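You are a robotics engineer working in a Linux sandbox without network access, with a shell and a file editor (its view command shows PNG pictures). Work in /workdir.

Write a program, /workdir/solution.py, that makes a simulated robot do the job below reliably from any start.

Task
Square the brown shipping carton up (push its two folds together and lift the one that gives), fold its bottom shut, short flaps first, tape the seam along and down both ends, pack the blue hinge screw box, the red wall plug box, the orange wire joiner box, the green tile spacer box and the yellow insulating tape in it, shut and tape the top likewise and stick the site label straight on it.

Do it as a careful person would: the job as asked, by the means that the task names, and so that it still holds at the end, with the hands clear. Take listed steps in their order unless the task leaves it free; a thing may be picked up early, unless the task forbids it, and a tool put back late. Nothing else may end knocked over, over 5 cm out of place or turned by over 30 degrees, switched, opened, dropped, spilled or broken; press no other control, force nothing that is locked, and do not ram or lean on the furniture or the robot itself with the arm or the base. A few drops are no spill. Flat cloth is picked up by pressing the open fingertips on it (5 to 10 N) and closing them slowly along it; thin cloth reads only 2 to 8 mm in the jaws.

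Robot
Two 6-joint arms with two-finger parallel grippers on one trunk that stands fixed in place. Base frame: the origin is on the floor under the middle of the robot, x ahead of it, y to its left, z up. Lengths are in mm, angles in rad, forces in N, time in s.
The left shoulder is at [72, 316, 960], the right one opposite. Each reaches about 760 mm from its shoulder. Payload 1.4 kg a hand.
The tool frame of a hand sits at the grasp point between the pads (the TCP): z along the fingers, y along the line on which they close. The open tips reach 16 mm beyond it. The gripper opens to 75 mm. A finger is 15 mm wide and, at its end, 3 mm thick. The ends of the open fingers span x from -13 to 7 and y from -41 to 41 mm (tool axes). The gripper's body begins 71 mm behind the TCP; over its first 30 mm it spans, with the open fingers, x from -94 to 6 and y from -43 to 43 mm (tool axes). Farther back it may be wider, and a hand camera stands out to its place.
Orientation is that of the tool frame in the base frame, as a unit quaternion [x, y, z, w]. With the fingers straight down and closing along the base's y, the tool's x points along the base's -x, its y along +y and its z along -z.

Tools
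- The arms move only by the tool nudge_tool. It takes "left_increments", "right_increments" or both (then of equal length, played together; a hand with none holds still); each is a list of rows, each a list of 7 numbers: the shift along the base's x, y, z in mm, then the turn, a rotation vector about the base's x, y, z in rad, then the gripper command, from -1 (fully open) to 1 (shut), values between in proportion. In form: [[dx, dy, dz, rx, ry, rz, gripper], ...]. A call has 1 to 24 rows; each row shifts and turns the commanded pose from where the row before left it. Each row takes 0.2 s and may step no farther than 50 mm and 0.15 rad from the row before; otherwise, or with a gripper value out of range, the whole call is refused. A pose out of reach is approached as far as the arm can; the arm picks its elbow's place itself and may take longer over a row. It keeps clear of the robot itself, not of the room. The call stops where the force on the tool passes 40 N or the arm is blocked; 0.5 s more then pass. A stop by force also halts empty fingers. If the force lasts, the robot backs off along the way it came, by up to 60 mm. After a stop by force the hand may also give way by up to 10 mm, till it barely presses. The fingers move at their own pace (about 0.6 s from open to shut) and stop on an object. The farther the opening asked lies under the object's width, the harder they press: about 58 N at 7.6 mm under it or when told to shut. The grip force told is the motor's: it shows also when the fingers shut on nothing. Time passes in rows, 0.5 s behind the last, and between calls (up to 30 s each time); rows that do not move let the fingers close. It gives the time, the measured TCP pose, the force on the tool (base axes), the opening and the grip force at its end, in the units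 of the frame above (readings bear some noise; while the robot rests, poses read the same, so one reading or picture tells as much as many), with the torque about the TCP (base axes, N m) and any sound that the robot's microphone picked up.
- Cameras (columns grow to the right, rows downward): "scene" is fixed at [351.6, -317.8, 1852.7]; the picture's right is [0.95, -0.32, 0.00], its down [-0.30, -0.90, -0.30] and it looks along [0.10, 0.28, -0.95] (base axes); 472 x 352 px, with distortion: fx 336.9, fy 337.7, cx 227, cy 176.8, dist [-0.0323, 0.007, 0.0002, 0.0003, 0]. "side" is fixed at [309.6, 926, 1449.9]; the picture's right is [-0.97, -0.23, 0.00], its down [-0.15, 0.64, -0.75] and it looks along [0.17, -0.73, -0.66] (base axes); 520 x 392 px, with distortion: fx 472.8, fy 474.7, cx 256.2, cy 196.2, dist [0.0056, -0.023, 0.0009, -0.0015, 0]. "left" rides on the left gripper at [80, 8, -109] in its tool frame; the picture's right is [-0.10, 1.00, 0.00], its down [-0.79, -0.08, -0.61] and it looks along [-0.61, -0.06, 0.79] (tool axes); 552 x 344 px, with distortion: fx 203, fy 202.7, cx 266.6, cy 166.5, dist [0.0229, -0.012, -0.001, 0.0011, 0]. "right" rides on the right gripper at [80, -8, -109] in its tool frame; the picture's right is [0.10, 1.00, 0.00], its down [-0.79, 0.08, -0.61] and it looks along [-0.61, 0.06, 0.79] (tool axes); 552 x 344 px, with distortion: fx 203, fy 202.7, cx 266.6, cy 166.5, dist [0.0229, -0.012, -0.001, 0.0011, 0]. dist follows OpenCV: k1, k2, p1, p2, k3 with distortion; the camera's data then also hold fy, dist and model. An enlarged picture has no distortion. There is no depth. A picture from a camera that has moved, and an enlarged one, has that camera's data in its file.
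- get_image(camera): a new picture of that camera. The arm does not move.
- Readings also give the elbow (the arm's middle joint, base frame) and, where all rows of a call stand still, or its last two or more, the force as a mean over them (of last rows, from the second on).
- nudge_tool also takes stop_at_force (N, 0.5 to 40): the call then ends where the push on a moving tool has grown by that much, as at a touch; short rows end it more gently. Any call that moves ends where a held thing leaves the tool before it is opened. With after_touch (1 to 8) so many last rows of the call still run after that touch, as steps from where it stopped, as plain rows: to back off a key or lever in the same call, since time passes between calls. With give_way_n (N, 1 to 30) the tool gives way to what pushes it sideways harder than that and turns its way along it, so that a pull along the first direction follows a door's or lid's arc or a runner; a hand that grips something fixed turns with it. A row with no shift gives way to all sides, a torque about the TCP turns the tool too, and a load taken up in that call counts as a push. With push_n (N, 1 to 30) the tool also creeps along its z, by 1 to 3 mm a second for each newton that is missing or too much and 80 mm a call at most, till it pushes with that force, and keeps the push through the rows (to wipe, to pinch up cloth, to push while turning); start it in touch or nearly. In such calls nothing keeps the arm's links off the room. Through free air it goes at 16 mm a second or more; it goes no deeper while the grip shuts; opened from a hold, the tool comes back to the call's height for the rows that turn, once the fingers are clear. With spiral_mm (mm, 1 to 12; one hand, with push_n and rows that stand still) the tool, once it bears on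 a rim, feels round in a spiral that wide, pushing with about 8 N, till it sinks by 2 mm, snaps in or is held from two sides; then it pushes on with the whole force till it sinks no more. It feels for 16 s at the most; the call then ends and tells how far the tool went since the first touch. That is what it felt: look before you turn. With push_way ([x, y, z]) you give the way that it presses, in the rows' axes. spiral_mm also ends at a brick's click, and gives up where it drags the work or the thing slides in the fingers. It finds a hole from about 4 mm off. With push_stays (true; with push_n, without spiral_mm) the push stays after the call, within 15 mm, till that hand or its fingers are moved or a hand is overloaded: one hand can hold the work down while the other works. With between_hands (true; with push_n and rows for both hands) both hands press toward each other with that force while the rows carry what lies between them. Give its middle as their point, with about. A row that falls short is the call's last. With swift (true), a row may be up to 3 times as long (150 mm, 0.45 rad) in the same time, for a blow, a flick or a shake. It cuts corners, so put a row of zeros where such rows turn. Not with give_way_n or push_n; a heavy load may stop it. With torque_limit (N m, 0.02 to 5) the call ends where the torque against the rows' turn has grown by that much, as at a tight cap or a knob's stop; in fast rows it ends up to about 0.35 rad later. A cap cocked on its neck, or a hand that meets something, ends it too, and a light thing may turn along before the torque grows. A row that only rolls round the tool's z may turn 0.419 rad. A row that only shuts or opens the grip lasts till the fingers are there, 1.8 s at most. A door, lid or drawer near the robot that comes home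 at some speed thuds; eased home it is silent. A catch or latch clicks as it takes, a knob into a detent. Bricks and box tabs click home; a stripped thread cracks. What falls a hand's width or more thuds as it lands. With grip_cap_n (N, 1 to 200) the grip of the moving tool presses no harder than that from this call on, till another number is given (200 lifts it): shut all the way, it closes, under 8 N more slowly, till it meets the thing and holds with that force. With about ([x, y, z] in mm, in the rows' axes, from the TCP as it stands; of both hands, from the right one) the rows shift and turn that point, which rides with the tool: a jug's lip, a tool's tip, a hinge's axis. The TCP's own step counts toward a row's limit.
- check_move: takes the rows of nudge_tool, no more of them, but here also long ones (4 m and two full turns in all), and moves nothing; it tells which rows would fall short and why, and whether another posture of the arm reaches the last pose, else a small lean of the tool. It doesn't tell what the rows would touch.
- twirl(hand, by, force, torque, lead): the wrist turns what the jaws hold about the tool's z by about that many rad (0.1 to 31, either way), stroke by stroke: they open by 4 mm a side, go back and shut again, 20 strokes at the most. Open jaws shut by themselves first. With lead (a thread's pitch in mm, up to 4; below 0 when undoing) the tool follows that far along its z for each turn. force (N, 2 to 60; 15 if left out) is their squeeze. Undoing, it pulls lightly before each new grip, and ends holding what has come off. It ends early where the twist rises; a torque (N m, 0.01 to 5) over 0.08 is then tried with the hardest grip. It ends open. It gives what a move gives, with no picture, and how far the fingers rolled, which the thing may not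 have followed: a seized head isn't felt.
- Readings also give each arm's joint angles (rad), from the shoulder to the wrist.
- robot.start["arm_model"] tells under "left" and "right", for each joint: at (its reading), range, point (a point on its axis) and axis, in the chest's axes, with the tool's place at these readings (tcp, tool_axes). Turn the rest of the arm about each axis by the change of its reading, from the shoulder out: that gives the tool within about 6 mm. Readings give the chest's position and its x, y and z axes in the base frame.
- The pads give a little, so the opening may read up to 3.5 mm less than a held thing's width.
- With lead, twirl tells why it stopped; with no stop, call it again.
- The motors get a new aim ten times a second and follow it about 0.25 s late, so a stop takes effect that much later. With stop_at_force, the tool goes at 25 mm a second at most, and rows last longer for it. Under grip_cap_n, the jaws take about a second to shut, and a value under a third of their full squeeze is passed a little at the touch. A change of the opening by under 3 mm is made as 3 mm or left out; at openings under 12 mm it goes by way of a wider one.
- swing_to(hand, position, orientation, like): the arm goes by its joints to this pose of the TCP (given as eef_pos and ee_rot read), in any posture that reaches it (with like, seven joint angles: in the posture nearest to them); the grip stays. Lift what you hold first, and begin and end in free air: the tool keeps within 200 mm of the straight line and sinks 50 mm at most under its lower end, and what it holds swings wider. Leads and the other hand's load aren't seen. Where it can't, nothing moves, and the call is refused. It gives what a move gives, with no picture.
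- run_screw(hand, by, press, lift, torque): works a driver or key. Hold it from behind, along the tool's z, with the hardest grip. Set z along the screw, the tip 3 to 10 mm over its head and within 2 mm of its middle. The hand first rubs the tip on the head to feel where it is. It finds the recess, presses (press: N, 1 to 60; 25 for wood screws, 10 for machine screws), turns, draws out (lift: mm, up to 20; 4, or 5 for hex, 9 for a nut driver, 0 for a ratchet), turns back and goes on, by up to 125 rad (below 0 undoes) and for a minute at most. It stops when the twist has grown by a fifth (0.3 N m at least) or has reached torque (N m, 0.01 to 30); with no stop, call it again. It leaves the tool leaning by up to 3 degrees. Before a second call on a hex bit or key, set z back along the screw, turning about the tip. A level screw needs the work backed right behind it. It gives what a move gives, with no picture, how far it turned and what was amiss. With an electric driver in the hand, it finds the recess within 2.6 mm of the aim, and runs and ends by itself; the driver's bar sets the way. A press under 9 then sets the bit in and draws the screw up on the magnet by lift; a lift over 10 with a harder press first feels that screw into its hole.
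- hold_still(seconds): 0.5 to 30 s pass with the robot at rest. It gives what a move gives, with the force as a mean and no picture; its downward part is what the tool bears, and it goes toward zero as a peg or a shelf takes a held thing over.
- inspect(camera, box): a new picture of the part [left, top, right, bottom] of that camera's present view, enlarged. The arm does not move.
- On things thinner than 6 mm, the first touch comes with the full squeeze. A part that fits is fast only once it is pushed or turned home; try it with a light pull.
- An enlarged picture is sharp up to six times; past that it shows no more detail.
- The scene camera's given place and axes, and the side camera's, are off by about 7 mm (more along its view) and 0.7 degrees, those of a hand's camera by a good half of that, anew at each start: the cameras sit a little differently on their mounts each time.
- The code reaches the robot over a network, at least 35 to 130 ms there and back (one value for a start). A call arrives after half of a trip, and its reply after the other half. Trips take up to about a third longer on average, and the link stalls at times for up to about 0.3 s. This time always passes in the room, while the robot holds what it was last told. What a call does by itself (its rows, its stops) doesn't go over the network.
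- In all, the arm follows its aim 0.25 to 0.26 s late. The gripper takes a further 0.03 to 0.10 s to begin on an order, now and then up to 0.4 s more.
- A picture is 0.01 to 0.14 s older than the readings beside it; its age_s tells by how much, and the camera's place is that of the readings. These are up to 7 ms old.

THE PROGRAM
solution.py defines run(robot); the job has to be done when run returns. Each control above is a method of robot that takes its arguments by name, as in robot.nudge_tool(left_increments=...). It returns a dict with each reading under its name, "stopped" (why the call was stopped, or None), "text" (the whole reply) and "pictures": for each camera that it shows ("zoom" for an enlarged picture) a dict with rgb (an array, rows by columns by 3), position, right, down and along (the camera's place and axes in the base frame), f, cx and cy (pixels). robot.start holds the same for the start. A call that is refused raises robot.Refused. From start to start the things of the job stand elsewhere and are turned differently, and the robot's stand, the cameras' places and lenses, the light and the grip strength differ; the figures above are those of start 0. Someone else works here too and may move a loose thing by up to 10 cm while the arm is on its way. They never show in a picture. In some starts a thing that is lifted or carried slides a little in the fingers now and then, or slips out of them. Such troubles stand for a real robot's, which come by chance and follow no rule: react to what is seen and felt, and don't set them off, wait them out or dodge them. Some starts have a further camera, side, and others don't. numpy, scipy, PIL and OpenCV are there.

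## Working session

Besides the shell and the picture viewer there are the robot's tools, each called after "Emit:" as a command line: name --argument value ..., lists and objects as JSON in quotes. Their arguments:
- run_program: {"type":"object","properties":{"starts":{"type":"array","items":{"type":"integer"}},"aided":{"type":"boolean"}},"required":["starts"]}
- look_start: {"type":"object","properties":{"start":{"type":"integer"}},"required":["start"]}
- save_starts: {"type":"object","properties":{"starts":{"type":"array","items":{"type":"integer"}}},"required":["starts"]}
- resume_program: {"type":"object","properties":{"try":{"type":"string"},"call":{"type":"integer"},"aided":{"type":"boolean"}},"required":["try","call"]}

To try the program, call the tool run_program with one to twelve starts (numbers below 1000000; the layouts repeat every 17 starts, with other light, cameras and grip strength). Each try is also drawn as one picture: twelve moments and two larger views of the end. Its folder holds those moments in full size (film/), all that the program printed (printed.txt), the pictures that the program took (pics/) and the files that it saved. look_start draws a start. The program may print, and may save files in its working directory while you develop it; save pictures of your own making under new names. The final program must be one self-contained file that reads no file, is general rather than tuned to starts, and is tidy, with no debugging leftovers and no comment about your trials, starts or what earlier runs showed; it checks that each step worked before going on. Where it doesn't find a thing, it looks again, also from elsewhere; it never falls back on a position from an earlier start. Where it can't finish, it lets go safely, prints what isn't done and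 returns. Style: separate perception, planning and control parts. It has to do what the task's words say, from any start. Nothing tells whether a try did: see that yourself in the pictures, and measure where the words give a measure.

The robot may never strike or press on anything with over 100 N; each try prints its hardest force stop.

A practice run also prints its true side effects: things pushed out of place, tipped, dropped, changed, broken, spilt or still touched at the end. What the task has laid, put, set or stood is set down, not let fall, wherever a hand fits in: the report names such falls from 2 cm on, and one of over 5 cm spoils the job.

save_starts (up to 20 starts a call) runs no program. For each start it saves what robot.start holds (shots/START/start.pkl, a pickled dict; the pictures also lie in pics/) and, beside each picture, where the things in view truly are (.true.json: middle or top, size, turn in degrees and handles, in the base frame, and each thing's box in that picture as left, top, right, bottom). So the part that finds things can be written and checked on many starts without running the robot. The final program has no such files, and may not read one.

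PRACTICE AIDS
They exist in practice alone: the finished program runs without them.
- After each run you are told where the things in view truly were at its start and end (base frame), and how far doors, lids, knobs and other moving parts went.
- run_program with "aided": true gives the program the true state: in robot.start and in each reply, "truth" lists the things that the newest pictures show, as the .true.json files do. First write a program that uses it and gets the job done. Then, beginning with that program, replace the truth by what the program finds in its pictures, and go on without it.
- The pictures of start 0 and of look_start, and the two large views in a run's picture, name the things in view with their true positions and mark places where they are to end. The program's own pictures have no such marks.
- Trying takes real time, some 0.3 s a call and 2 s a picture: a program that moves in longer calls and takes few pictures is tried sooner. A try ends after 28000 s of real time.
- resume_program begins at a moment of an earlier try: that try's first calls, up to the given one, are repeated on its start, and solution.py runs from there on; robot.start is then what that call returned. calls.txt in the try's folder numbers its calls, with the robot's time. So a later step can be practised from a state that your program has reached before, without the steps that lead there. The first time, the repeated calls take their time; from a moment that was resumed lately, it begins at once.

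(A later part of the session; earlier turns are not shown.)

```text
truly, at the start (base frame, mm): brown shipping carton middle [470.0, 0.0, 742.0], turned -90.0 degrees; blue hinge screw box middle [334.0, 324.0, 759.0], turned 128.0 degrees; brown shipping carton inside top [425.0, 0.0, 828.0], turned -90.0 degrees; red wall plug box middle [338.0, 191.0, 760.0], turned 36.0 degrees; orange wire joiner box middle [647.0, 234.0, 758.0], turned 154.0 degrees; green tile spacer box middle [455.0, 246.0, 757.0], turned -9.0 degrees; yellow insulating tape middle [480.0, 332.0, 749.0], turned 23.0 degrees; site label middle [390.0, -515.0, 815.0], turned -90.0 degrees; brown shipping carton back bottom flap middle [376.0, -170.0, 752.0], turned to 0.0 degrees (shut 90.0, open 0.0); brown shipping carton right bottom flap middle [380.0, -205.0, 745.0], turned to -0.0 degrees (shut 90.0, open 0.0); brown shipping carton front bottom flap middle [376.0, 0.0, 742.0], turned to 0.0 degrees (shut 90.0, open 0.0); brown shipping carton left bottom flap middle [380.0, 35.0, 749.0], turned to 0.0 degrees (shut 90.0, open 0.0); brown shipping carton back wall middle [470.0, -170.0, 752.0], turned to 178.0 degrees (shut 90.0, open 0.0); brown shipping carton right wall middle [470.0, -205.0, 745.0], turned to 2.0 degrees (shut 90.0, open 0.0); brown shipping carton left wall middle [470.0, 35.0, 749.0], turned to 2.0 degrees (shut 90.0, open 0.0); brown shipping carton back top flap middle [564.0, -170.0, 752.0], turned to 0.0 degrees (shut 90.0, open 0.0)
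truly, at the end (base frame, mm): brown shipping carton middle [525.0, -10.0, 792.0], turned -89.0 degrees; blue hinge screw box middle [486.0, -74.0, 766.0], turned 87.0 degrees; brown shipping carton inside top [438.0, -12.0, 748.0], turned -89.0 degrees; red wall plug box middle [412.0, -76.0, 767.0], turned -88.0 degrees; orange wire joiner box middle [485.0, 14.0, 764.0], turned 90.0 degrees; green tile spacer box middle [406.0, 19.0, 764.0], turned -88.0 degrees; yellow insulating tape middle [450.0, -68.0, 796.0], turned 18.0 degrees; site label middle [398.0, -10.0, 845.0], turned -2.0 degrees; label feeder middle [416.0, -515.0, 777.0], turned -90.0 degrees; red tape gun middle [498.0, -380.0, 769.0], turned 2.0 degrees
truly, parts that move: brown shipping carton back bottom flap turns from 90 (shut) to 0 (open) degrees: 0 at the start, -13.9 to 90.3 on the way, 90 at the end; brown shipping carton right bottom flap turns from 90 (shut) to 0 (open) degrees: -0 at the start, -0 to 120.5 on the way, 89.7 at the end; brown shipping carton front bottom flap turns from 90 (shut) to 0 (open) degrees: 0 at the start, -0.1 to 90.3 on the way, 90 at the end; brown shipping carton left bottom flap turns from 90 (shut) to 0 (open) degrees: 0 at the start, 0 to 122 on the way, 89.7 at the end; brown shipping carton back wall turns from 90 (shut) to 0 (open) degrees: 178 at the start, 45 to 178 on the way, 90.3 at the end; brown shipping carton right wall turns from 90 (shut) to 0 (open) degrees: 2 at the start, 2 to 135 on the way, 89.7 at the end; brown shipping carton left wall turns from 90 (shut) to 0 (open) degrees: 2 at the start, 2 to 90.1 on the way, 89.7 at the end; brown shipping carton back top flap turns from 90 (shut) to 0 (open) degrees: 0 at the start, -1.5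 to 90.3 on the way, 90.2 at the end

start 128: the program ran to its end; ended at 1178 s after 1058 calls; force stops 0; side effects: none; picture: runs/106_start128/film.png
truly, at the start (base frame, mm): brown shipping carton middle [437.0, 26.0, 742.0], turned -83.0 degrees; blue hinge screw box middle [430.0, 354.0, 759.0], turned 91.0 degrees; brown shipping carton inside top [393.0, 20.0, 828.0], turned -83.0 degrees; red wall plug box middle [337.0, 291.0, 760.0], turned -116.0 degrees; orange wire joiner box middle [633.0, 298.0, 758.0], turned 80.0 degrees; green tile spacer box middle [538.0, 265.0, 757.0], turned 119.0 degrees; yellow insulating tape middle [641.0, 444.0, 749.0], turned 59.0 degrees; site label middle [450.0, -507.0, 815.0], turned -78.0 degrees; brown shipping carton back bottom flap middle [366.0, -155.0, 752.0], turned to 0.0 degrees (shut 90.0, open 0.0); brown shipping carton front bottom flap middle [344.0, 14.0, 742.0], turned to 0.0 degrees (shut 90.0, open 0.0); brown shipping carton left bottom flap middle [344.0, 49.0, 749.0], turned to 0.0 degrees (shut 90.0, open 0.0); brown shipping carton back wall middle [459.0, -143.0, 752.0], turned to 178.0 degrees (shut 90.0, open 0.0); brown shipping carton left wall middle [433.0, 61.0, 749.0], turned to 2.0 degrees (shut 90.0, open 0.0); brown shipping carton back top flap middle [552.0, -131.0, 752.0], turned to 0.0 degrees (shut 90.0, open 0.0); brown shipping carton front top flap middle [530.0, 38.0, 742.0], turned to 0.0 degrees (shut 90.0, open 0.0); brown shipping carton left top flap middle [522.0, 72.0, 749.0], turned to 0.0 degrees (shut 90.0, open 0.0)
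truly, at the end (base frame, mm): brown shipping carton middle [525.0, -7.0, 792.0], turned -90.0 degrees; blue hinge screw box middle [482.0, -71.0, 766.0], turned 89.0 degrees; brown shipping carton inside top [438.0, -7.0, 748.0], turned -90.0 degrees; red wall plug box middle [409.0, -75.0, 767.0], turned 90.0 degrees; orange wire joiner box middle [384.0, 382.0, 777.0], turned -89.0 degrees; green tile spacer box middle [532.0, 264.0, 757.0], turned 114.0 degrees; yellow insulating tape middle [641.0, 444.0, 749.0], turned 59.0 degrees; site label middle [450.0, -507.0, 815.0], turned -78.0 degrees; label feeder middle [475.0, -502.0, 777.0], turned -78.0 degrees; brown shipping carton right top flap middle [438.0, -132.0, 882.0], turned to -1.3 degrees (shut 90.0, open 0.0)
truly, parts that move: brown shipping carton back bottom flap turns from 90 (shut) to 0 (open) degrees: 0 at the start, -12.8 to 90.3 on the way, 90.2 at the end; brown shipping carton front bottom flap turns from 90 (shut) to 0 (open) degrees: 0 at the start, -1.1 to 90.3 on the way, 90.2 at the end; brown shipping carton left bottom flap turns from 90 (shut) to 0 (open) degrees: 0 at the start, 0 to 120.4 on the way, 89.9 at the end; brown shipping carton back wall turns from 90 (shut) to 0 (open) degrees: 178 at the start, 45 to 178 on the way, 91.8 at the end; brown shipping carton left wall turns from 90 (shut) to 0 (open) degrees: 2 at the start, 2 to 89.3 on the way, 88.2 at the end; brown shipping carton back top flap turns from 90 (shut) to 0 (open) degrees: 0 at the start, -1.7 to 1.8 on the way, 1 at the end; brown shipping carton front top flap turns from 90 (shut) to 0 (open) degrees: 0 at the start, -8.5 to 4.1 on the way, 1.4 at the end; brown shipping carton left top flap turns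 from 90 (shut) to 0 (open) degrees: 0 at the start, 0 to 0 on the way, -0 at the end
Gave up at packing the orange wire joiner box: the orange wire joiner box is not to be found.
Not done: packing the orange wire joiner box; packing the green tile spacer box; packing the yellow insulating tape; setting the carton in place; folding the top's left flap; folding the top's right flap; folding the top's long flaps; taping the top; sticking the label on; laying the tape gun in its place.

start 129: the program ran to its end; ended at 1309 s after 1313 calls; force stops 0; side effects: none; picture: runs/106_start129/film.png
truly, at the start (base frame, mm): brown shipping carton middle [435.0, -19.0, 742.0], turned -99.0 degrees; blue hinge screw box middle [531.0, 406.0, 759.0], turned 177.0 degrees; brown shipping carton inside top [391.0, -12.0, 828.0], turned -99.0 degrees; red wall plug box middle [316.0, 202.0, 760.0], turned -4.0 degrees; orange wire joiner box middle [426.0, 370.0, 758.0], turned 85.0 degrees; green tile spacer box middle [559.0, 227.0, 757.0], turned 108.0 degrees; yellow insulating tape middle [271.0, 311.0, 749.0], turned -108.0 degrees; site label middle [373.0, -534.0, 815.0], turned -115.0 degrees; brown shipping carton back bottom flap middle [316.0, -172.0, 752.0], turned to 0.0 degrees (shut 90.0, open 0.0); brown shipping carton front bottom flap middle [343.0, -4.0, 742.0], turned to 0.0 degrees (shut 90.0, open 0.0); brown shipping carton left bottom flap middle [352.0, 30.0, 749.0], turned to 0.0 degrees (shut 90.0, open 0.0); brown shipping carton back wall middle [409.0, -186.0, 752.0], turned to 178.0 degrees (shut 90.0, open 0.0); brown shipping carton left wall middle [441.0, 16.0, 749.0], turned to 2.0 degrees (shut 90.0,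 open 0.0); brown shipping carton back top flap middle [501.0, -201.0, 752.0], turned to 0.0 degrees (shut 90.0, open 0.0); brown shipping carton front top flap middle [528.0, -33.0, 742.0], turned to 0.0 degrees (shut 90.0, open 0.0); brown shipping carton left top flap middle [530.0, 2.0, 749.0], turned to 0.0 degrees (shut 90.0, open 0.0)
truly, at the end (base frame, mm): brown shipping carton middle [352.0, 112.0, 876.0], turned -89.0 degrees; blue hinge screw box middle [531.0, 406.0, 759.0], turned 177.0 degrees; brown shipping carton inside top [439.0, 113.0, 921.0], turned -89.0 degrees; red wall plug box middle [305.0, 236.0, 760.0], turned 31.0 degrees; orange wire joiner box middle [426.0, 370.0, 758.0], turned 85.0 degrees; green tile spacer box middle [559.0, 227.0, 757.0], turned 108.0 degrees; yellow insulating tape middle [271.0, 311.0, 749.0], turned -108.0 degrees; site label middle [373.0, -534.0, 815.0], turned -115.0 degrees; label feeder middle [397.0, -545.0, 777.0], turned -115.0 degrees; brown shipping carton left wall middle [437.0, 232.0, 876.0], turned to 87.9 degrees (shut 90.0, open 0.0); brown shipping carton left bottom flap middle [436.0, 189.0, 923.0], turned to 89.9 degrees (shut 90.0, open 0.0); brown shipping carton left top flap middle [437.0, 231.0, 787.0], turned to 1.3 degrees (shut 90.0, open 0.0); brown shipping carton front bottom flap middle [395.0, 113.0, 927.0], turned to 90.2 degrees (shut 90.0, open 0.0); red tape gun middle [430.0, -209.0, 789.0], turned 21.0 degrees
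truly, parts that move: brown shipping carton back bottom flap turns from 90 (shut) to 0 (open) degrees: 0 at the start, -13.5 to 90.3 on the way, 90.2 at the end; brown shipping carton front bottom flap turns from 90 (shut) to 0 (open) degrees: 0 at the start, -0.1 to 90.3 on the way, 90.2 at the end; brown shipping carton left bottom flap turns from 90 (shut) to 0 (open) degrees: 0 at the start, -0.2 to 121.1 on the way, 89.9 at the end; brown shipping carton back wall turns from 90 (shut) to 0 (open) degrees: 178 at the start, 45 to 178 on the way, 92.1 at the end; brown shipping carton left wall turns from 90 (shut) to 0 (open) degrees: 2 at the start, 2 to 89.2 on the way, 87.9 at the end; brown shipping carton back top flap turns from 90 (shut) to 0 (open) degrees: 0 at the start, -1.6 to 1.3 on the way, 1 at the end; brown shipping carton front top flap turns from 90 (shut) to 0 (open) degrees: 0 at the start, 0 to 2.9 on the way, 0.5 at the end; brown shipping carton left top flap turns from 90 (shut) to 0 (open) degrees: 0 at the start, -0.1 to 1.4 on the way, 1.3 at the end
Gave up at taping the bottom: laying the tape gun in its place did not work.
Not done: taping the bottom; laying it down; standing it upright; setting the carton in place; packing the blue hinge screw box; packing the red wall plug box; packing the orange wire joiner box; packing the green tile spacer box; packing the yellow insulating tape; folding the top's left flap; folding the top's right flap; folding the top's long flaps; taping the top; sticking the label on; laying the tape gun in its place.

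start 130: the program ran to its end; ended at 1225 s after 957 calls; force stops 0; side effects: none; picture: runs/106_start130/film.png
truly, at the start (base frame, mm): brown shipping carton middle [420.0, 0.0, 742.0], turned -90.0 degrees; blue hinge screw box middle [291.0, 390.0, 759.0], turned -43.0 degrees; brown shipping carton inside top [375.0, 0.0, 828.0], turned -90.0 degrees; red wall plug box middle [340.0, 195.0, 760.0], turned -2.0 degrees; orange wire joiner box middle [301.0, 267.0, 758.0], turned -178.0 degrees; green tile spacer box middle [478.0, 179.0, 757.0], turned -174.0 degrees; yellow insulating tape middle [590.0, 227.0, 749.0], turned 121.0 degrees; site label middle [340.0, -515.0, 815.0], turned -90.0 degrees; brown shipping carton back bottom flap middle [326.0, -170.0, 752.0], turned to 0.0 degrees (shut 90.0, open 0.0); brown shipping carton back wall middle [420.0, -170.0, 752.0], turned to 178.0 degrees (shut 90.0, open 0.0); brown shipping carton front bottom flap middle [326.0, 0.0, 742.0], turned to 0.0 degrees (shut 90.0, open 0.0); brown shipping carton left bottom flap middle [330.0, 35.0, 749.0], turned to 0.0 degrees (shut 90.0, open 0.0); brown shipping carton left wall middle [420.0, 35.0, 749.0], turned to 2.0 degrees (shut 90.0, open 0.0); brown shipping carton back top flap middle [514.0, -170.0, 752.0], turned to 0.0 degrees (shut 90.0, open 0.0); brown shipping carton front top flap middle [514.0, 0.0, 742.0], turned to 0.0 degrees (shut 90.0, open 0.0); brown shipping carton left top flap middle [510.0, 35.0, 749.0], turned to 0.0 degrees (shut 90.0, open 0.0)
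truly, at the end (base frame, mm): brown shipping carton middle [527.0, -6.0, 792.0], turned -90.0 degrees; blue hinge screw box middle [487.0, -75.0, 766.0], turned -90.0 degrees; brown shipping carton inside top [440.0, -5.0, 748.0], turned -90.0 degrees; red wall plug box middle [411.0, -73.0, 767.0], turned -85.0 degrees; orange wire joiner box middle [492.0, 18.0, 764.0], turned 92.0 degrees; green tile spacer box middle [407.0, 22.0, 764.0], turned 90.0 degrees; yellow insulating tape middle [447.0, 4.0, 790.0], turned -63.0 degrees; site label middle [398.0, -7.0, 845.0], turned 2.0 degrees; label feeder middle [366.0, -515.0, 777.0], turned -90.0 degrees; red tape gun middle [447.0, -378.0, 769.0], turned 3.0 degrees
truly, parts that move: brown shipping carton back bottom flap turns from 90 (shut) to 0 (open) degrees: 0 at the start, -13.7 to 90.3 on the way, 90 at the end; brown shipping carton back wall turns from 90 (shut) to 0 (open) degrees: 178 at the start, 45 to 178 on the way, 92.2 at the end; brown shipping carton front bottom flap turns from 90 (shut) to 0 (open) degrees: 0 at the start, -0.6 to 90.3 on the way, 90 at the end; brown shipping carton left bottom flap turns from 90 (shut) to 0 (open) degrees: 0 at the start, 0 to 123 on the way, 89.7 at the end; brown shipping carton left wall turns from 90 (shut) to 0 (open) degrees: 2 at the start, 2 to 89.7 on the way, 87.8 at the end; brown shipping carton back top flap turns from 90 (shut) to 0 (open) degrees: 0 at the start, -2.8 to 90.3 on the way, 90.2 at the end; brown shipping carton front top flap turns from 90 (shut) to 0 (open) degrees: 0 at the start, -9.7 to 90.3 on the way, 90.2 at the end; brown shipping carton left top flap turns from 90 (shut) to 0 (open) degrees: 0 at the start, 0 to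 122.1 on the way, 89.9 at the end

start 131: the program ran to its end; ended at 1300 s after 1148 calls; force stops 0; side effects: none; picture: runs/106_start131/film.png
truly, at the start (base frame, mm): brown shipping carton middle [377.0, 121.0, 742.0], turned -75.0 degrees; blue hinge screw box middle [359.0, 471.0, 759.0], turned 131.0 degrees; brown shipping carton inside top [334.0, 110.0, 828.0], turned -75.0 degrees; red wall plug box middle [513.0, 355.0, 760.0], turned -79.0 degrees; orange wire joiner box middle [508.0, 530.0, 758.0], turned 128.0 degrees; green tile spacer box middle [638.0, 460.0, 757.0], turned -112.0 degrees; yellow insulating tape middle [354.0, 373.0, 749.0], turned 176.0 degrees; site label middle [490.0, -396.0, 815.0], turned -81.0 degrees; brown shipping carton back bottom flap middle [329.0, -67.0, 752.0], turned to 0.0 degrees (shut 90.0, open 0.0); brown shipping carton front bottom flap middle [286.0, 97.0, 742.0], turned to 0.0 degrees (shut 90.0, open 0.0); brown shipping carton right bottom flap middle [342.0, -100.0, 745.0], turned to -0.0 degrees (shut 90.0, open 0.0); brown shipping carton left bottom flap middle [281.0, 132.0, 749.0], turned to 0.0 degrees (shut 90.0, open 0.0); brown shipping carton back wall middle [420.0, -44.0, 752.0], turned to 178.0 degrees (shut 90.0, open 0.0); brown shipping carton right wall middle [429.0, -78.0, 745.0], turned to 2.0 degrees (shut 90.0, open 0.0); brown shipping carton left wall middle [368.0, 155.0, 749.0], turned to 2.0 degrees (shut 90.0, open 0.0); brown shipping carton back top flap middle [511.0, -20.0, 752.0], turned to 0.0 degrees (shut 90.0, open 0.0)
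truly, at the end (base frame, mm): brown shipping carton middle [517.0, -3.0, 792.0], turned -89.0 degrees; blue hinge screw box middle [475.0, -73.0, 766.0], turned 91.0 degrees; brown shipping carton inside top [430.0, -4.0, 748.0], turned -89.0 degrees; red wall plug box middle [402.0, -73.0, 767.0], turned -91.0 degrees; orange wire joiner box middle [410.0, 258.0, 777.0], turned -89.0 degrees; green tile spacer box middle [638.0, 460.0, 757.0], turned -112.0 degrees; yellow insulating tape middle [354.0, 373.0, 749.0], turned 176.0 degrees; site label middle [490.0, -396.0, 815.0], turned -81.0 degrees; label feeder middle [516.0, -392.0, 777.0], turned -81.0 degrees
truly, parts that move: brown shipping carton back bottom flap turns from 90 (shut) to 0 (open) degrees: 0 at the start, -13.8 to 90.3 on the way, 90.2 at the end; brown shipping carton front bottom flap turns from 90 (shut) to 0 (open) degrees: 0 at the start, 0 to 90.3 on the way, 90.2 at the end; brown shipping carton right bottom flap turns from 90 (shut) to 0 (open) degrees: -0 at the start, -0 to 122.5 on the way, 89.9 at the end; brown shipping carton left bottom flap turns from 90 (shut) to 0 (open) degrees: 0 at the start, -0.3 to 120.6 on the way, 89.9 at the end; brown shipping carton back wall turns from 90 (shut) to 0 (open) degrees: 178 at the start, 45 to 178 on the way, 92.3 at the end; brown shipping carton right wall turns from 90 (shut) to 0 (open) degrees: 2 at the start, 2 to 135 on the way, 87.7 at the end; brown shipping carton left wall turns from 90 (shut) to 0 (open) degrees: 2 at the start, 2 to 89.3 on the way, 87.7 at the end; brown shipping carton back top flap turns from 90 (shut) to 0 (open) degrees: 0 at the start, -1.4 to 1.8 on the way, 1.1 at the end
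Gave up at packing the orange wire joiner box: the orange wire joiner box is not to be found.
Not done: packing the orange wire joiner box; packing the green tile spacer box; packing the yellow insulating tape; setting the carton in place; folding the top's left flap; folding the top's right flap; folding the top's long flaps; taping the top; sticking the label on; laying the tape gun in its place.

start 132: the program ran to its end; ended at 1164 s after 922 calls; force stops 0; side effects: none; picture: runs/106_start132/film.png
truly, at the start (base frame, mm): brown shipping carton middle [370.0, 0.0, 742.0], turned -90.0 degrees; blue hinge screw box middle [246.0, 322.0, 759.0], turned -175.0 degrees; brown shipping carton inside top [325.0, 0.0, 828.0], turned -90.0 degrees; red wall plug box middle [274.0, 216.0, 760.0], turned -159.0 degrees; orange wire joiner box middle [346.0, 375.0, 758.0], turned 93.0 degrees; green tile spacer box middle [393.0, 260.0, 757.0], turned -102.0 degrees; yellow insulating tape middle [517.0, 308.0, 749.0], turned -164.0 degrees; site label middle [290.0, -515.0, 815.0], turned -90.0 degrees; brown shipping carton left wall middle [370.0, 35.0, 749.0], turned to 2.0 degrees (shut 90.0, open 0.0); brown shipping carton front bottom flap middle [276.0, 0.0, 742.0], turned to 0.0 degrees (shut 90.0, open 0.0); brown shipping carton back bottom flap middle [276.0, -170.0, 752.0], turned to 0.0 degrees (shut 90.0, open 0.0); brown shipping carton left bottom flap middle [280.0, 35.0, 749.0], turned to 0.0 degrees (shut 90.0, open 0.0); brown shipping carton left top flap middle [460.0, 35.0, 749.0], turned to 0.0 degrees (shut 90.0, open 0.0); brown shipping carton back wall middle [370.0, -170.0, 752.0], turned to 178.0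 degrees (shut 90.0, open 0.0); brown shipping carton right bottom flap middle [280.0, -205.0, 745.0], turned to -0.0 degrees (shut 90.0, open 0.0); brown shipping carton right wall middle [370.0, -205.0, 745.0], turned to 2.0 degrees (shut 90.0, open 0.0)
truly, at the end (base frame, mm): brown shipping carton middle [518.0, -10.0, 792.0], turned -89.0 degrees; blue hinge screw box middle [481.0, -79.0, 766.0], turned 89.0 degrees; brown shipping carton inside top [431.0, -12.0, 748.0], turned -89.0 degrees; red wall plug box middle [404.0, -81.0, 767.0], turned 91.0 degrees; orange wire joiner box middle [474.0, 19.0, 765.0], turned 87.0 degrees; green tile spacer box middle [398.0, 22.0, 764.0], turned -91.0 degrees; yellow insulating tape middle [443.0, -71.0, 796.0], turned 163.0 degrees; site label middle [390.0, -16.0, 845.0], turned 3.0 degrees; label feeder middle [316.0, -515.0, 777.0], turned -90.0 degrees; red tape gun middle [397.0, -381.0, 769.0], turned 2.0 degrees
truly, parts that move: brown shipping carton left wall turns from 90 (shut) to 0 (open) degrees: 2 at the start, 2 to 89.8 on the way, 89.1 at the end; brown shipping carton front bottom flap turns from 90 (shut) to 0 (open) degrees: 0 at the start, -0.1 to 90.3 on the way, 90 at the end; brown shipping carton back bottom flap turns from 90 (shut) to 0 (open) degrees: 0 at the start, -13 to 90.3 on the way, 90 at the end; brown shipping carton left bottom flap turns from 90 (shut) to 0 (open) degrees: 0 at the start, -0.4 to 120.6 on the way, 89.7 at the end; brown shipping carton left top flap turns from 90 (shut) to 0 (open) degrees: 0 at the start, 0 to 121 on the way, 89.9 at the end; brown shipping carton back wall turns from 90 (shut) to 0 (open) degrees: 178 at the start, 45 to 178 on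 the way, 90.9 at the end; brown shipping carton right bottom flap turns from 90 (shut) to 0 (open) degrees: -0 at the start, -0 to 118.8 on the way, 89.7 at the end; brown shipping carton right wall turns from 90 (shut) to 0 (open) degrees: 2 at the start, 2 to 135 on the way, 89.1 at the end

start 133: the program ran to its end; ended at 1123 s after 867 calls; force stops 0; side effects: none; picture: runs/106_start133/film.png
truly, at the start (base frame, mm): brown shipping carton middle [393.0, -15.0, 742.0], turned -82.0 degrees; blue hinge screw box middle [431.0, 293.0, 759.0], turned 123.0 degrees; brown shipping carton inside top [349.0, -21.0, 828.0], turned -82.0 degrees; red wall plug box middle [434.0, 170.0, 760.0], turned -9.0 degrees; orange wire joiner box middle [330.0, 293.0, 758.0], turned 76.0 degrees; green tile spacer box middle [567.0, 261.0, 757.0], turned -98.0 degrees; yellow insulating tape middle [699.0, 267.0, 749.0], turned 84.0 degrees; site label middle [354.0, -528.0, 815.0], turned -120.0 degrees; brown shipping carton back bottom flap middle [324.0, -196.0, 752.0], turned to 0.0 degrees (shut 90.0, open 0.0); brown shipping carton front bottom flap middle [300.0, -28.0, 742.0], turned to 0.0 degrees (shut 90.0, open 0.0); brown shipping carton back wall middle [417.0, -183.0, 752.0], turned to 178.0 degrees (shut 90.0, open 0.0); brown shipping carton left bottom flap middle [299.0, 7.0, 749.0], turned to 0.0 degrees (shut 90.0, open 0.0); brown shipping carton left wall middle [388.0, 20.0, 749.0], turned to 2.0 degrees (shut 90.0, open 0.0); brown shipping carton back top flap middle [509.0, -170.0, 752.0], turned to 0.0 degrees (shut 90.0, open 0.0); brown shipping carton front top flap middle [486.0, -2.0, 742.0], turned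 to 0.0 degrees (shut 90.0, open 0.0); brown shipping carton left top flap middle [477.0, 32.0, 749.0], turned to 0.0 degrees (shut 90.0, open 0.0)
truly, at the end (base frame, mm): brown shipping carton middle [528.0, -9.0, 792.0], turned -90.0 degrees; blue hinge screw box middle [488.0, -78.0, 766.0], turned 90.0 degrees; brown shipping carton inside top [441.0, -8.0, 748.0], turned -90.0 degrees; red wall plug box middle [414.0, -73.0, 767.0], turned -91.0 degrees; orange wire joiner box middle [495.0, 16.0, 764.0], turned 88.0 degrees; green tile spacer box middle [414.0, 22.0, 764.0], turned 88.0 degrees; yellow insulating tape middle [451.0, -69.0, 796.0], turned -12.0 degrees; site label middle [401.0, -14.0, 845.0], turned -1.0 degrees; label feeder middle [376.0, -541.0, 777.0], turned -120.0 degrees; red tape gun middle [455.0, -367.0, 769.0], turned -2.0 degrees
truly, parts that move: brown shipping carton back bottom flap turns from 90 (shut) to 0 (open) degrees: 0 at the start, -13.9 to 90.3 on the way, 90 at the end; brown shipping carton front bottom flap turns from 90 (shut) to 0 (open) degrees: 0 at the start, -3.8 to 90.3 on the way, 90 at the end; brown shipping carton back wall turns from 90 (shut) to 0 (open) degrees: 178 at the start, 45 to 178 on the way, 91.7 at the end; brown shipping carton left bottom flap turns from 90 (shut) to 0 (open) degrees: 0 at the start, -0.5 to 120.5 on the way, 89.7 at the end; brown shipping carton left wall turns from 90 (shut) to 0 (open) degrees: 2 at the start, 2 to 90.2 on the way, 88.3 at the end; brown shipping carton back top flap turns from 90 (shut) to 0 (open) degrees: 0 at the start, -2.1 to 90.3 on the way, 90.2 at the end; brown shipping carton front top flap turns from 90 (shut) to 0 (open) degrees: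 0 at the start, -9.5 to 90.3 on the way, 90.2 at the end; brown shipping carton left top flap turns from 90 (shut) to 0 (open) degrees: 0 at the start, 0 to 115.5 on the way, 89.9 at the end

start 134: the program ran to its end; ended at 1246 s after 981 calls; force stops 0; side effects: none; picture: runs/106_start134/film.png
truly, at the start (base frame, mm): brown shipping carton middle [404.0, -20.0, 742.0], turned -103.0 degrees; blue hinge screw box middle [299.0, 359.0, 759.0], turned 53.0 degrees; brown shipping carton inside top [361.0, -10.0, 828.0], turned -103.0 degrees; red wall plug box middle [407.0, 364.0, 760.0], turned -74.0 degrees; orange wire joiner box middle [536.0, 200.0, 758.0], turned 97.0 degrees; green tile spacer box middle [339.0, 230.0, 757.0], turned 58.0 degrees; yellow insulating tape middle [555.0, 367.0, 749.0], turned -28.0 degrees; site label middle [403.0, -553.0, 815.0], turned -109.0 degrees; label feeder middle [428.0, -561.0, 777.0], turned -109.0 degrees; brown shipping carton right wall middle [360.0, -220.0, 745.0], turned to 2.0 degrees (shut 90.0, open 0.0); brown shipping carton right bottom flap middle [272.0, -200.0, 745.0], turned to -0.0 degrees (shut 90.0, open 0.0); brown shipping carton right top flap middle [447.0, -240.0, 745.0], turned to -0.0 degrees (shut 90.0, open 0.0); brown shipping carton back wall middle [367.0, -186.0, 752.0], turned to 178.0 degrees (shut 90.0, open 0.0); red tape gun middle [523.0, -356.0, 769.0], turned 0.0 degrees; brown shipping carton back bottom flap middle [276.0, -165.0, 752.0], turned to 0.0 degrees (shut 90.0, open 0.0); brown shipping carton back top flap middle [459.0, -206.0, 752.0], turned to 0.0 degrees (shut 90.0, open 0.0)
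truly, at the end (base frame, mm): brown shipping carton middle [519.0, -10.0, 792.0], turned -91.0 degrees; blue hinge screw box middle [481.0, -75.0, 766.0], turned -90.0 degrees; brown shipping carton inside top [433.0, -9.0, 748.0], turned -91.0 degrees; red wall plug box middle [399.0, -75.0, 767.0], turned 89.0 degrees; orange wire joiner box middle [478.0, 16.0, 764.0], turned 87.0 degrees; green tile spacer box middle [408.0, 16.0, 763.0], turned -91.0 degrees; yellow insulating tape middle [443.0, -72.0, 796.0], turned -49.0 degrees; site label middle [390.0, -13.0, 845.0], turned -3.0 degrees; label feeder middle [428.0, -561.0, 777.0], turned -109.0 degrees; red tape gun middle [525.0, -365.0, 769.0], turned 0.0 degrees
truly, parts that move: brown shipping carton right wall turns from 90 (shut) to 0 (open) degrees: 2 at the start, 2 to 135 on the way, 88.7 at the end; brown shipping carton right bottom flap turns from 90 (shut) to 0 (open) degrees: -0 at the start, -0 to 120.4 on the way, 89.7 at the end; brown shipping carton right top flap turns from 90 (shut) to 0 (open) degrees: -0 at the start, -1.5 to 111.5 on the way, 89.9 at the end; brown shipping carton back wall turns from 90 (shut) to 0 (open) degrees: 178 at the start, 45 to 178 on the way, 91.3 at the end; brown shipping carton back bottom flap turns from 90 (shut) to 0 (open) degrees: 0 at the start, -14.4 to 90.3 on the way, 90 at the end; brown shipping carton back top flap turns from 90 (shut) to 0 (open) degrees: 0 at the start, -0.6 to 90.3 on the way, 90.1 at the end; brown shipping carton left bottom flap turns from 90 (shut) to 0 (open) degrees: 0 at the start, -0.6 to 121.7 on the way, 89.7 at the end; brown shipping carton left wall turns from 90 (shut) to 0 (open) degrees: 2 at the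 start, 2 to 89.8 on the way, 88.7 at the end

start 135: the program ran to its end; ended at 1221 s after 863 calls; force stops 0; side effects: none; picture: runs/106_start135/film.png
truly, at the start (base frame, mm): brown shipping carton middle [520.0, 50.0, 742.0], turned -90.0 degrees; blue hinge screw box middle [462.0, 410.0, 759.0], turned 132.0 degrees; brown shipping carton inside top [475.0, 50.0, 828.0], turned -90.0 degrees; red wall plug box middle [440.0, 245.0, 760.0], turned -2.0 degrees; orange wire joiner box middle [567.0, 318.0, 758.0], turned 176.0 degrees; green tile spacer box middle [672.0, 232.0, 757.0], turned 41.0 degrees; yellow insulating tape middle [634.0, 423.0, 749.0], turned -103.0 degrees; site label middle [440.0, -465.0, 815.0], turned -90.0 degrees; brown shipping carton back bottom flap middle [426.0, -120.0, 752.0], turned to 0.0 degrees (shut 90.0, open 0.0); brown shipping carton front bottom flap middle [426.0, 50.0, 742.0], turned to 0.0 degrees (shut 90.0, open 0.0); brown shipping carton right bottom flap middle [430.0, -155.0, 745.0], turned to -0.0 degrees (shut 90.0, open 0.0); brown shipping carton left bottom flap middle [430.0, 85.0, 749.0], turned to 0.0 degrees (shut 90.0, open 0.0); brown shipping carton back wall middle [520.0, -120.0, 752.0], turned to 178.0 degrees (shut 90.0, open 0.0); brown shipping carton left wall middle [520.0, 85.0, 749.0], turned to 2.0 degrees (shut 90.0, open 0.0); brown shipping carton back top flap middle [614.0, -120.0, 752.0], turned to 0.0 degrees (shut 90.0, open 0.0); brown shipping carton front top flap middle [614.0, 50.0, 742.0], turned to 0.0 degrees (shut 90.0, open 0.0)
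truly, at the end (base frame, mm): brown shipping carton middle [517.0, -7.0, 792.0], turned -88.0 degrees; blue hinge screw box middle [483.0, -75.0, 766.0], turned 90.0 degrees; brown shipping carton inside top [430.0, -9.0, 748.0], turned -88.0 degrees; red wall plug box middle [405.0, -75.0, 767.0], turned -89.0 degrees; orange wire joiner box middle [473.0, 16.0, 764.0], turned 82.0 degrees; green tile spacer box middle [394.0, 20.0, 764.0], turned -90.0 degrees; yellow insulating tape middle [445.0, -72.0, 796.0], turned -177.0 degrees; site label middle [387.0, -12.0, 845.0], turned 1.0 degrees; label feeder middle [466.0, -465.0, 777.0], turned -90.0 degrees
truly, parts that move: brown shipping carton back bottom flap turns from 90 (shut) to 0 (open) degrees: 0 at the start, -13.5 to 90.3 on the way, 90 at the end; brown shipping carton front bottom flap turns from 90 (shut) to 0 (open) degrees: 0 at the start, -0.1 to 90.3 on the way, 90 at the end; brown shipping carton right bottom flap turns from 90 (shut) to 0 (open) degrees: -0 at the start, -0 to 121.3 on the way, 89.7 at the end; brown shipping carton left bottom flap turns from 90 (shut) to 0 (open) degrees: 0 at the start, -0.3 to 121.7 on the way, 89.7 at the end; brown shipping carton back wall turns from 90 (shut) to 0 (open) degrees: 178 at the start, 45 to 178 on the way, 90 at the end; brown shipping carton left wall turns from 90 (shut) to 0 (open) degrees: 2 at the start, 2 to 90.7 on the way, 90 at the end; brown shipping carton back top flap turns from 90 (shut) to 0 (open) degrees: 0 at the start, -1.2 to 90.3 on the way, 90.1 at the end; brown shipping carton front top flap turns from 90 (shut) to 0 (open) degrees: 0 at the start, -9.6 to 90.3 on the way, 90.1 at the end
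```

```bash
cd /workdir && ls && ls runs | tail -15 && wc -l src/* solution.py
```

```text
__pycache__
bak
br
cfg.sh
cs.py
dry.py
exp
lg
lint.py
log.txt
mk.sh
old
ov
ovw.sh
pics
pv.py
rep.py
runs
sheet.py
shots
solution.py
src
start0
v
104_start122
104_start123
105_start113
106_start124
106_start125
106_start126
106_start127
106_start128
106_start129
106_start130
106_start131
106_start132
106_start133
106_start134
106_start135
   173 src/a_geom.py
   126 src/b_robot.py
   143 src/c_things.py
   117 src/d_camera.py
   202 src/e_find.py
   135 src/f_edges.py
   109 src/g_calib.py
    63 src/h_eyes.py
   142 src/j_route.py
   441 src/k_poses.py
   139 src/m_arms.py
   131 src/n_work.py
   783 src/p_steps.py
    58 src/q_run.py
   187 src/z_dev.py
  2762 solution.py
  5711 total
```

```bash
cd /workdir && for s in 128 129 131; do echo == $s; cat runs/106_start$s/printed.txt | tail -20; ls runs/106_start$s/pics | wc -l; wc -l runs/106_start$s/calls.txt; done
```

```text
== 128
Gave up at packing the orange wire joiner box: the orange wire joiner box is not to be found.
Not done: packing the orange wire joiner box; packing the green tile spacer box; packing the yellow insulating tape; setting the carton in place; folding the top's left flap; folding the top's right flap; folding the top's long flaps; taping the top; sticking the label on; laying the tape gun in its place.
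590
1058 runs/106_start128/calls.txt
== 129
Gave up at taping the bottom: laying the tape gun in its place did not work.
Not done: taping the bottom; laying it down; standing it upright; setting the carton in place; packing the blue hinge screw box; packing the red wall plug box; packing the orange wire joiner box; packing the green tile spacer box; packing the yellow insulating tape; folding the top's left flap; folding the top's right flap; folding the top's long flaps; taping the top; sticking the label on; laying the tape gun in its place.
754
1313 runs/106_start129/calls.txt
== 131
Gave up at packing the orange wire joiner box: the orange wire joiner box is not to be found.
Not done: packing the orange wire joiner box; packing the green tile spacer box; packing the yellow insulating tape; setting the carton in place; folding the top's left flap; folding the top's right flap; folding the top's long flaps; taping the top; sticking the label on; laying the tape gun in its place.
652
1148 runs/106_start131/calls.txt
```

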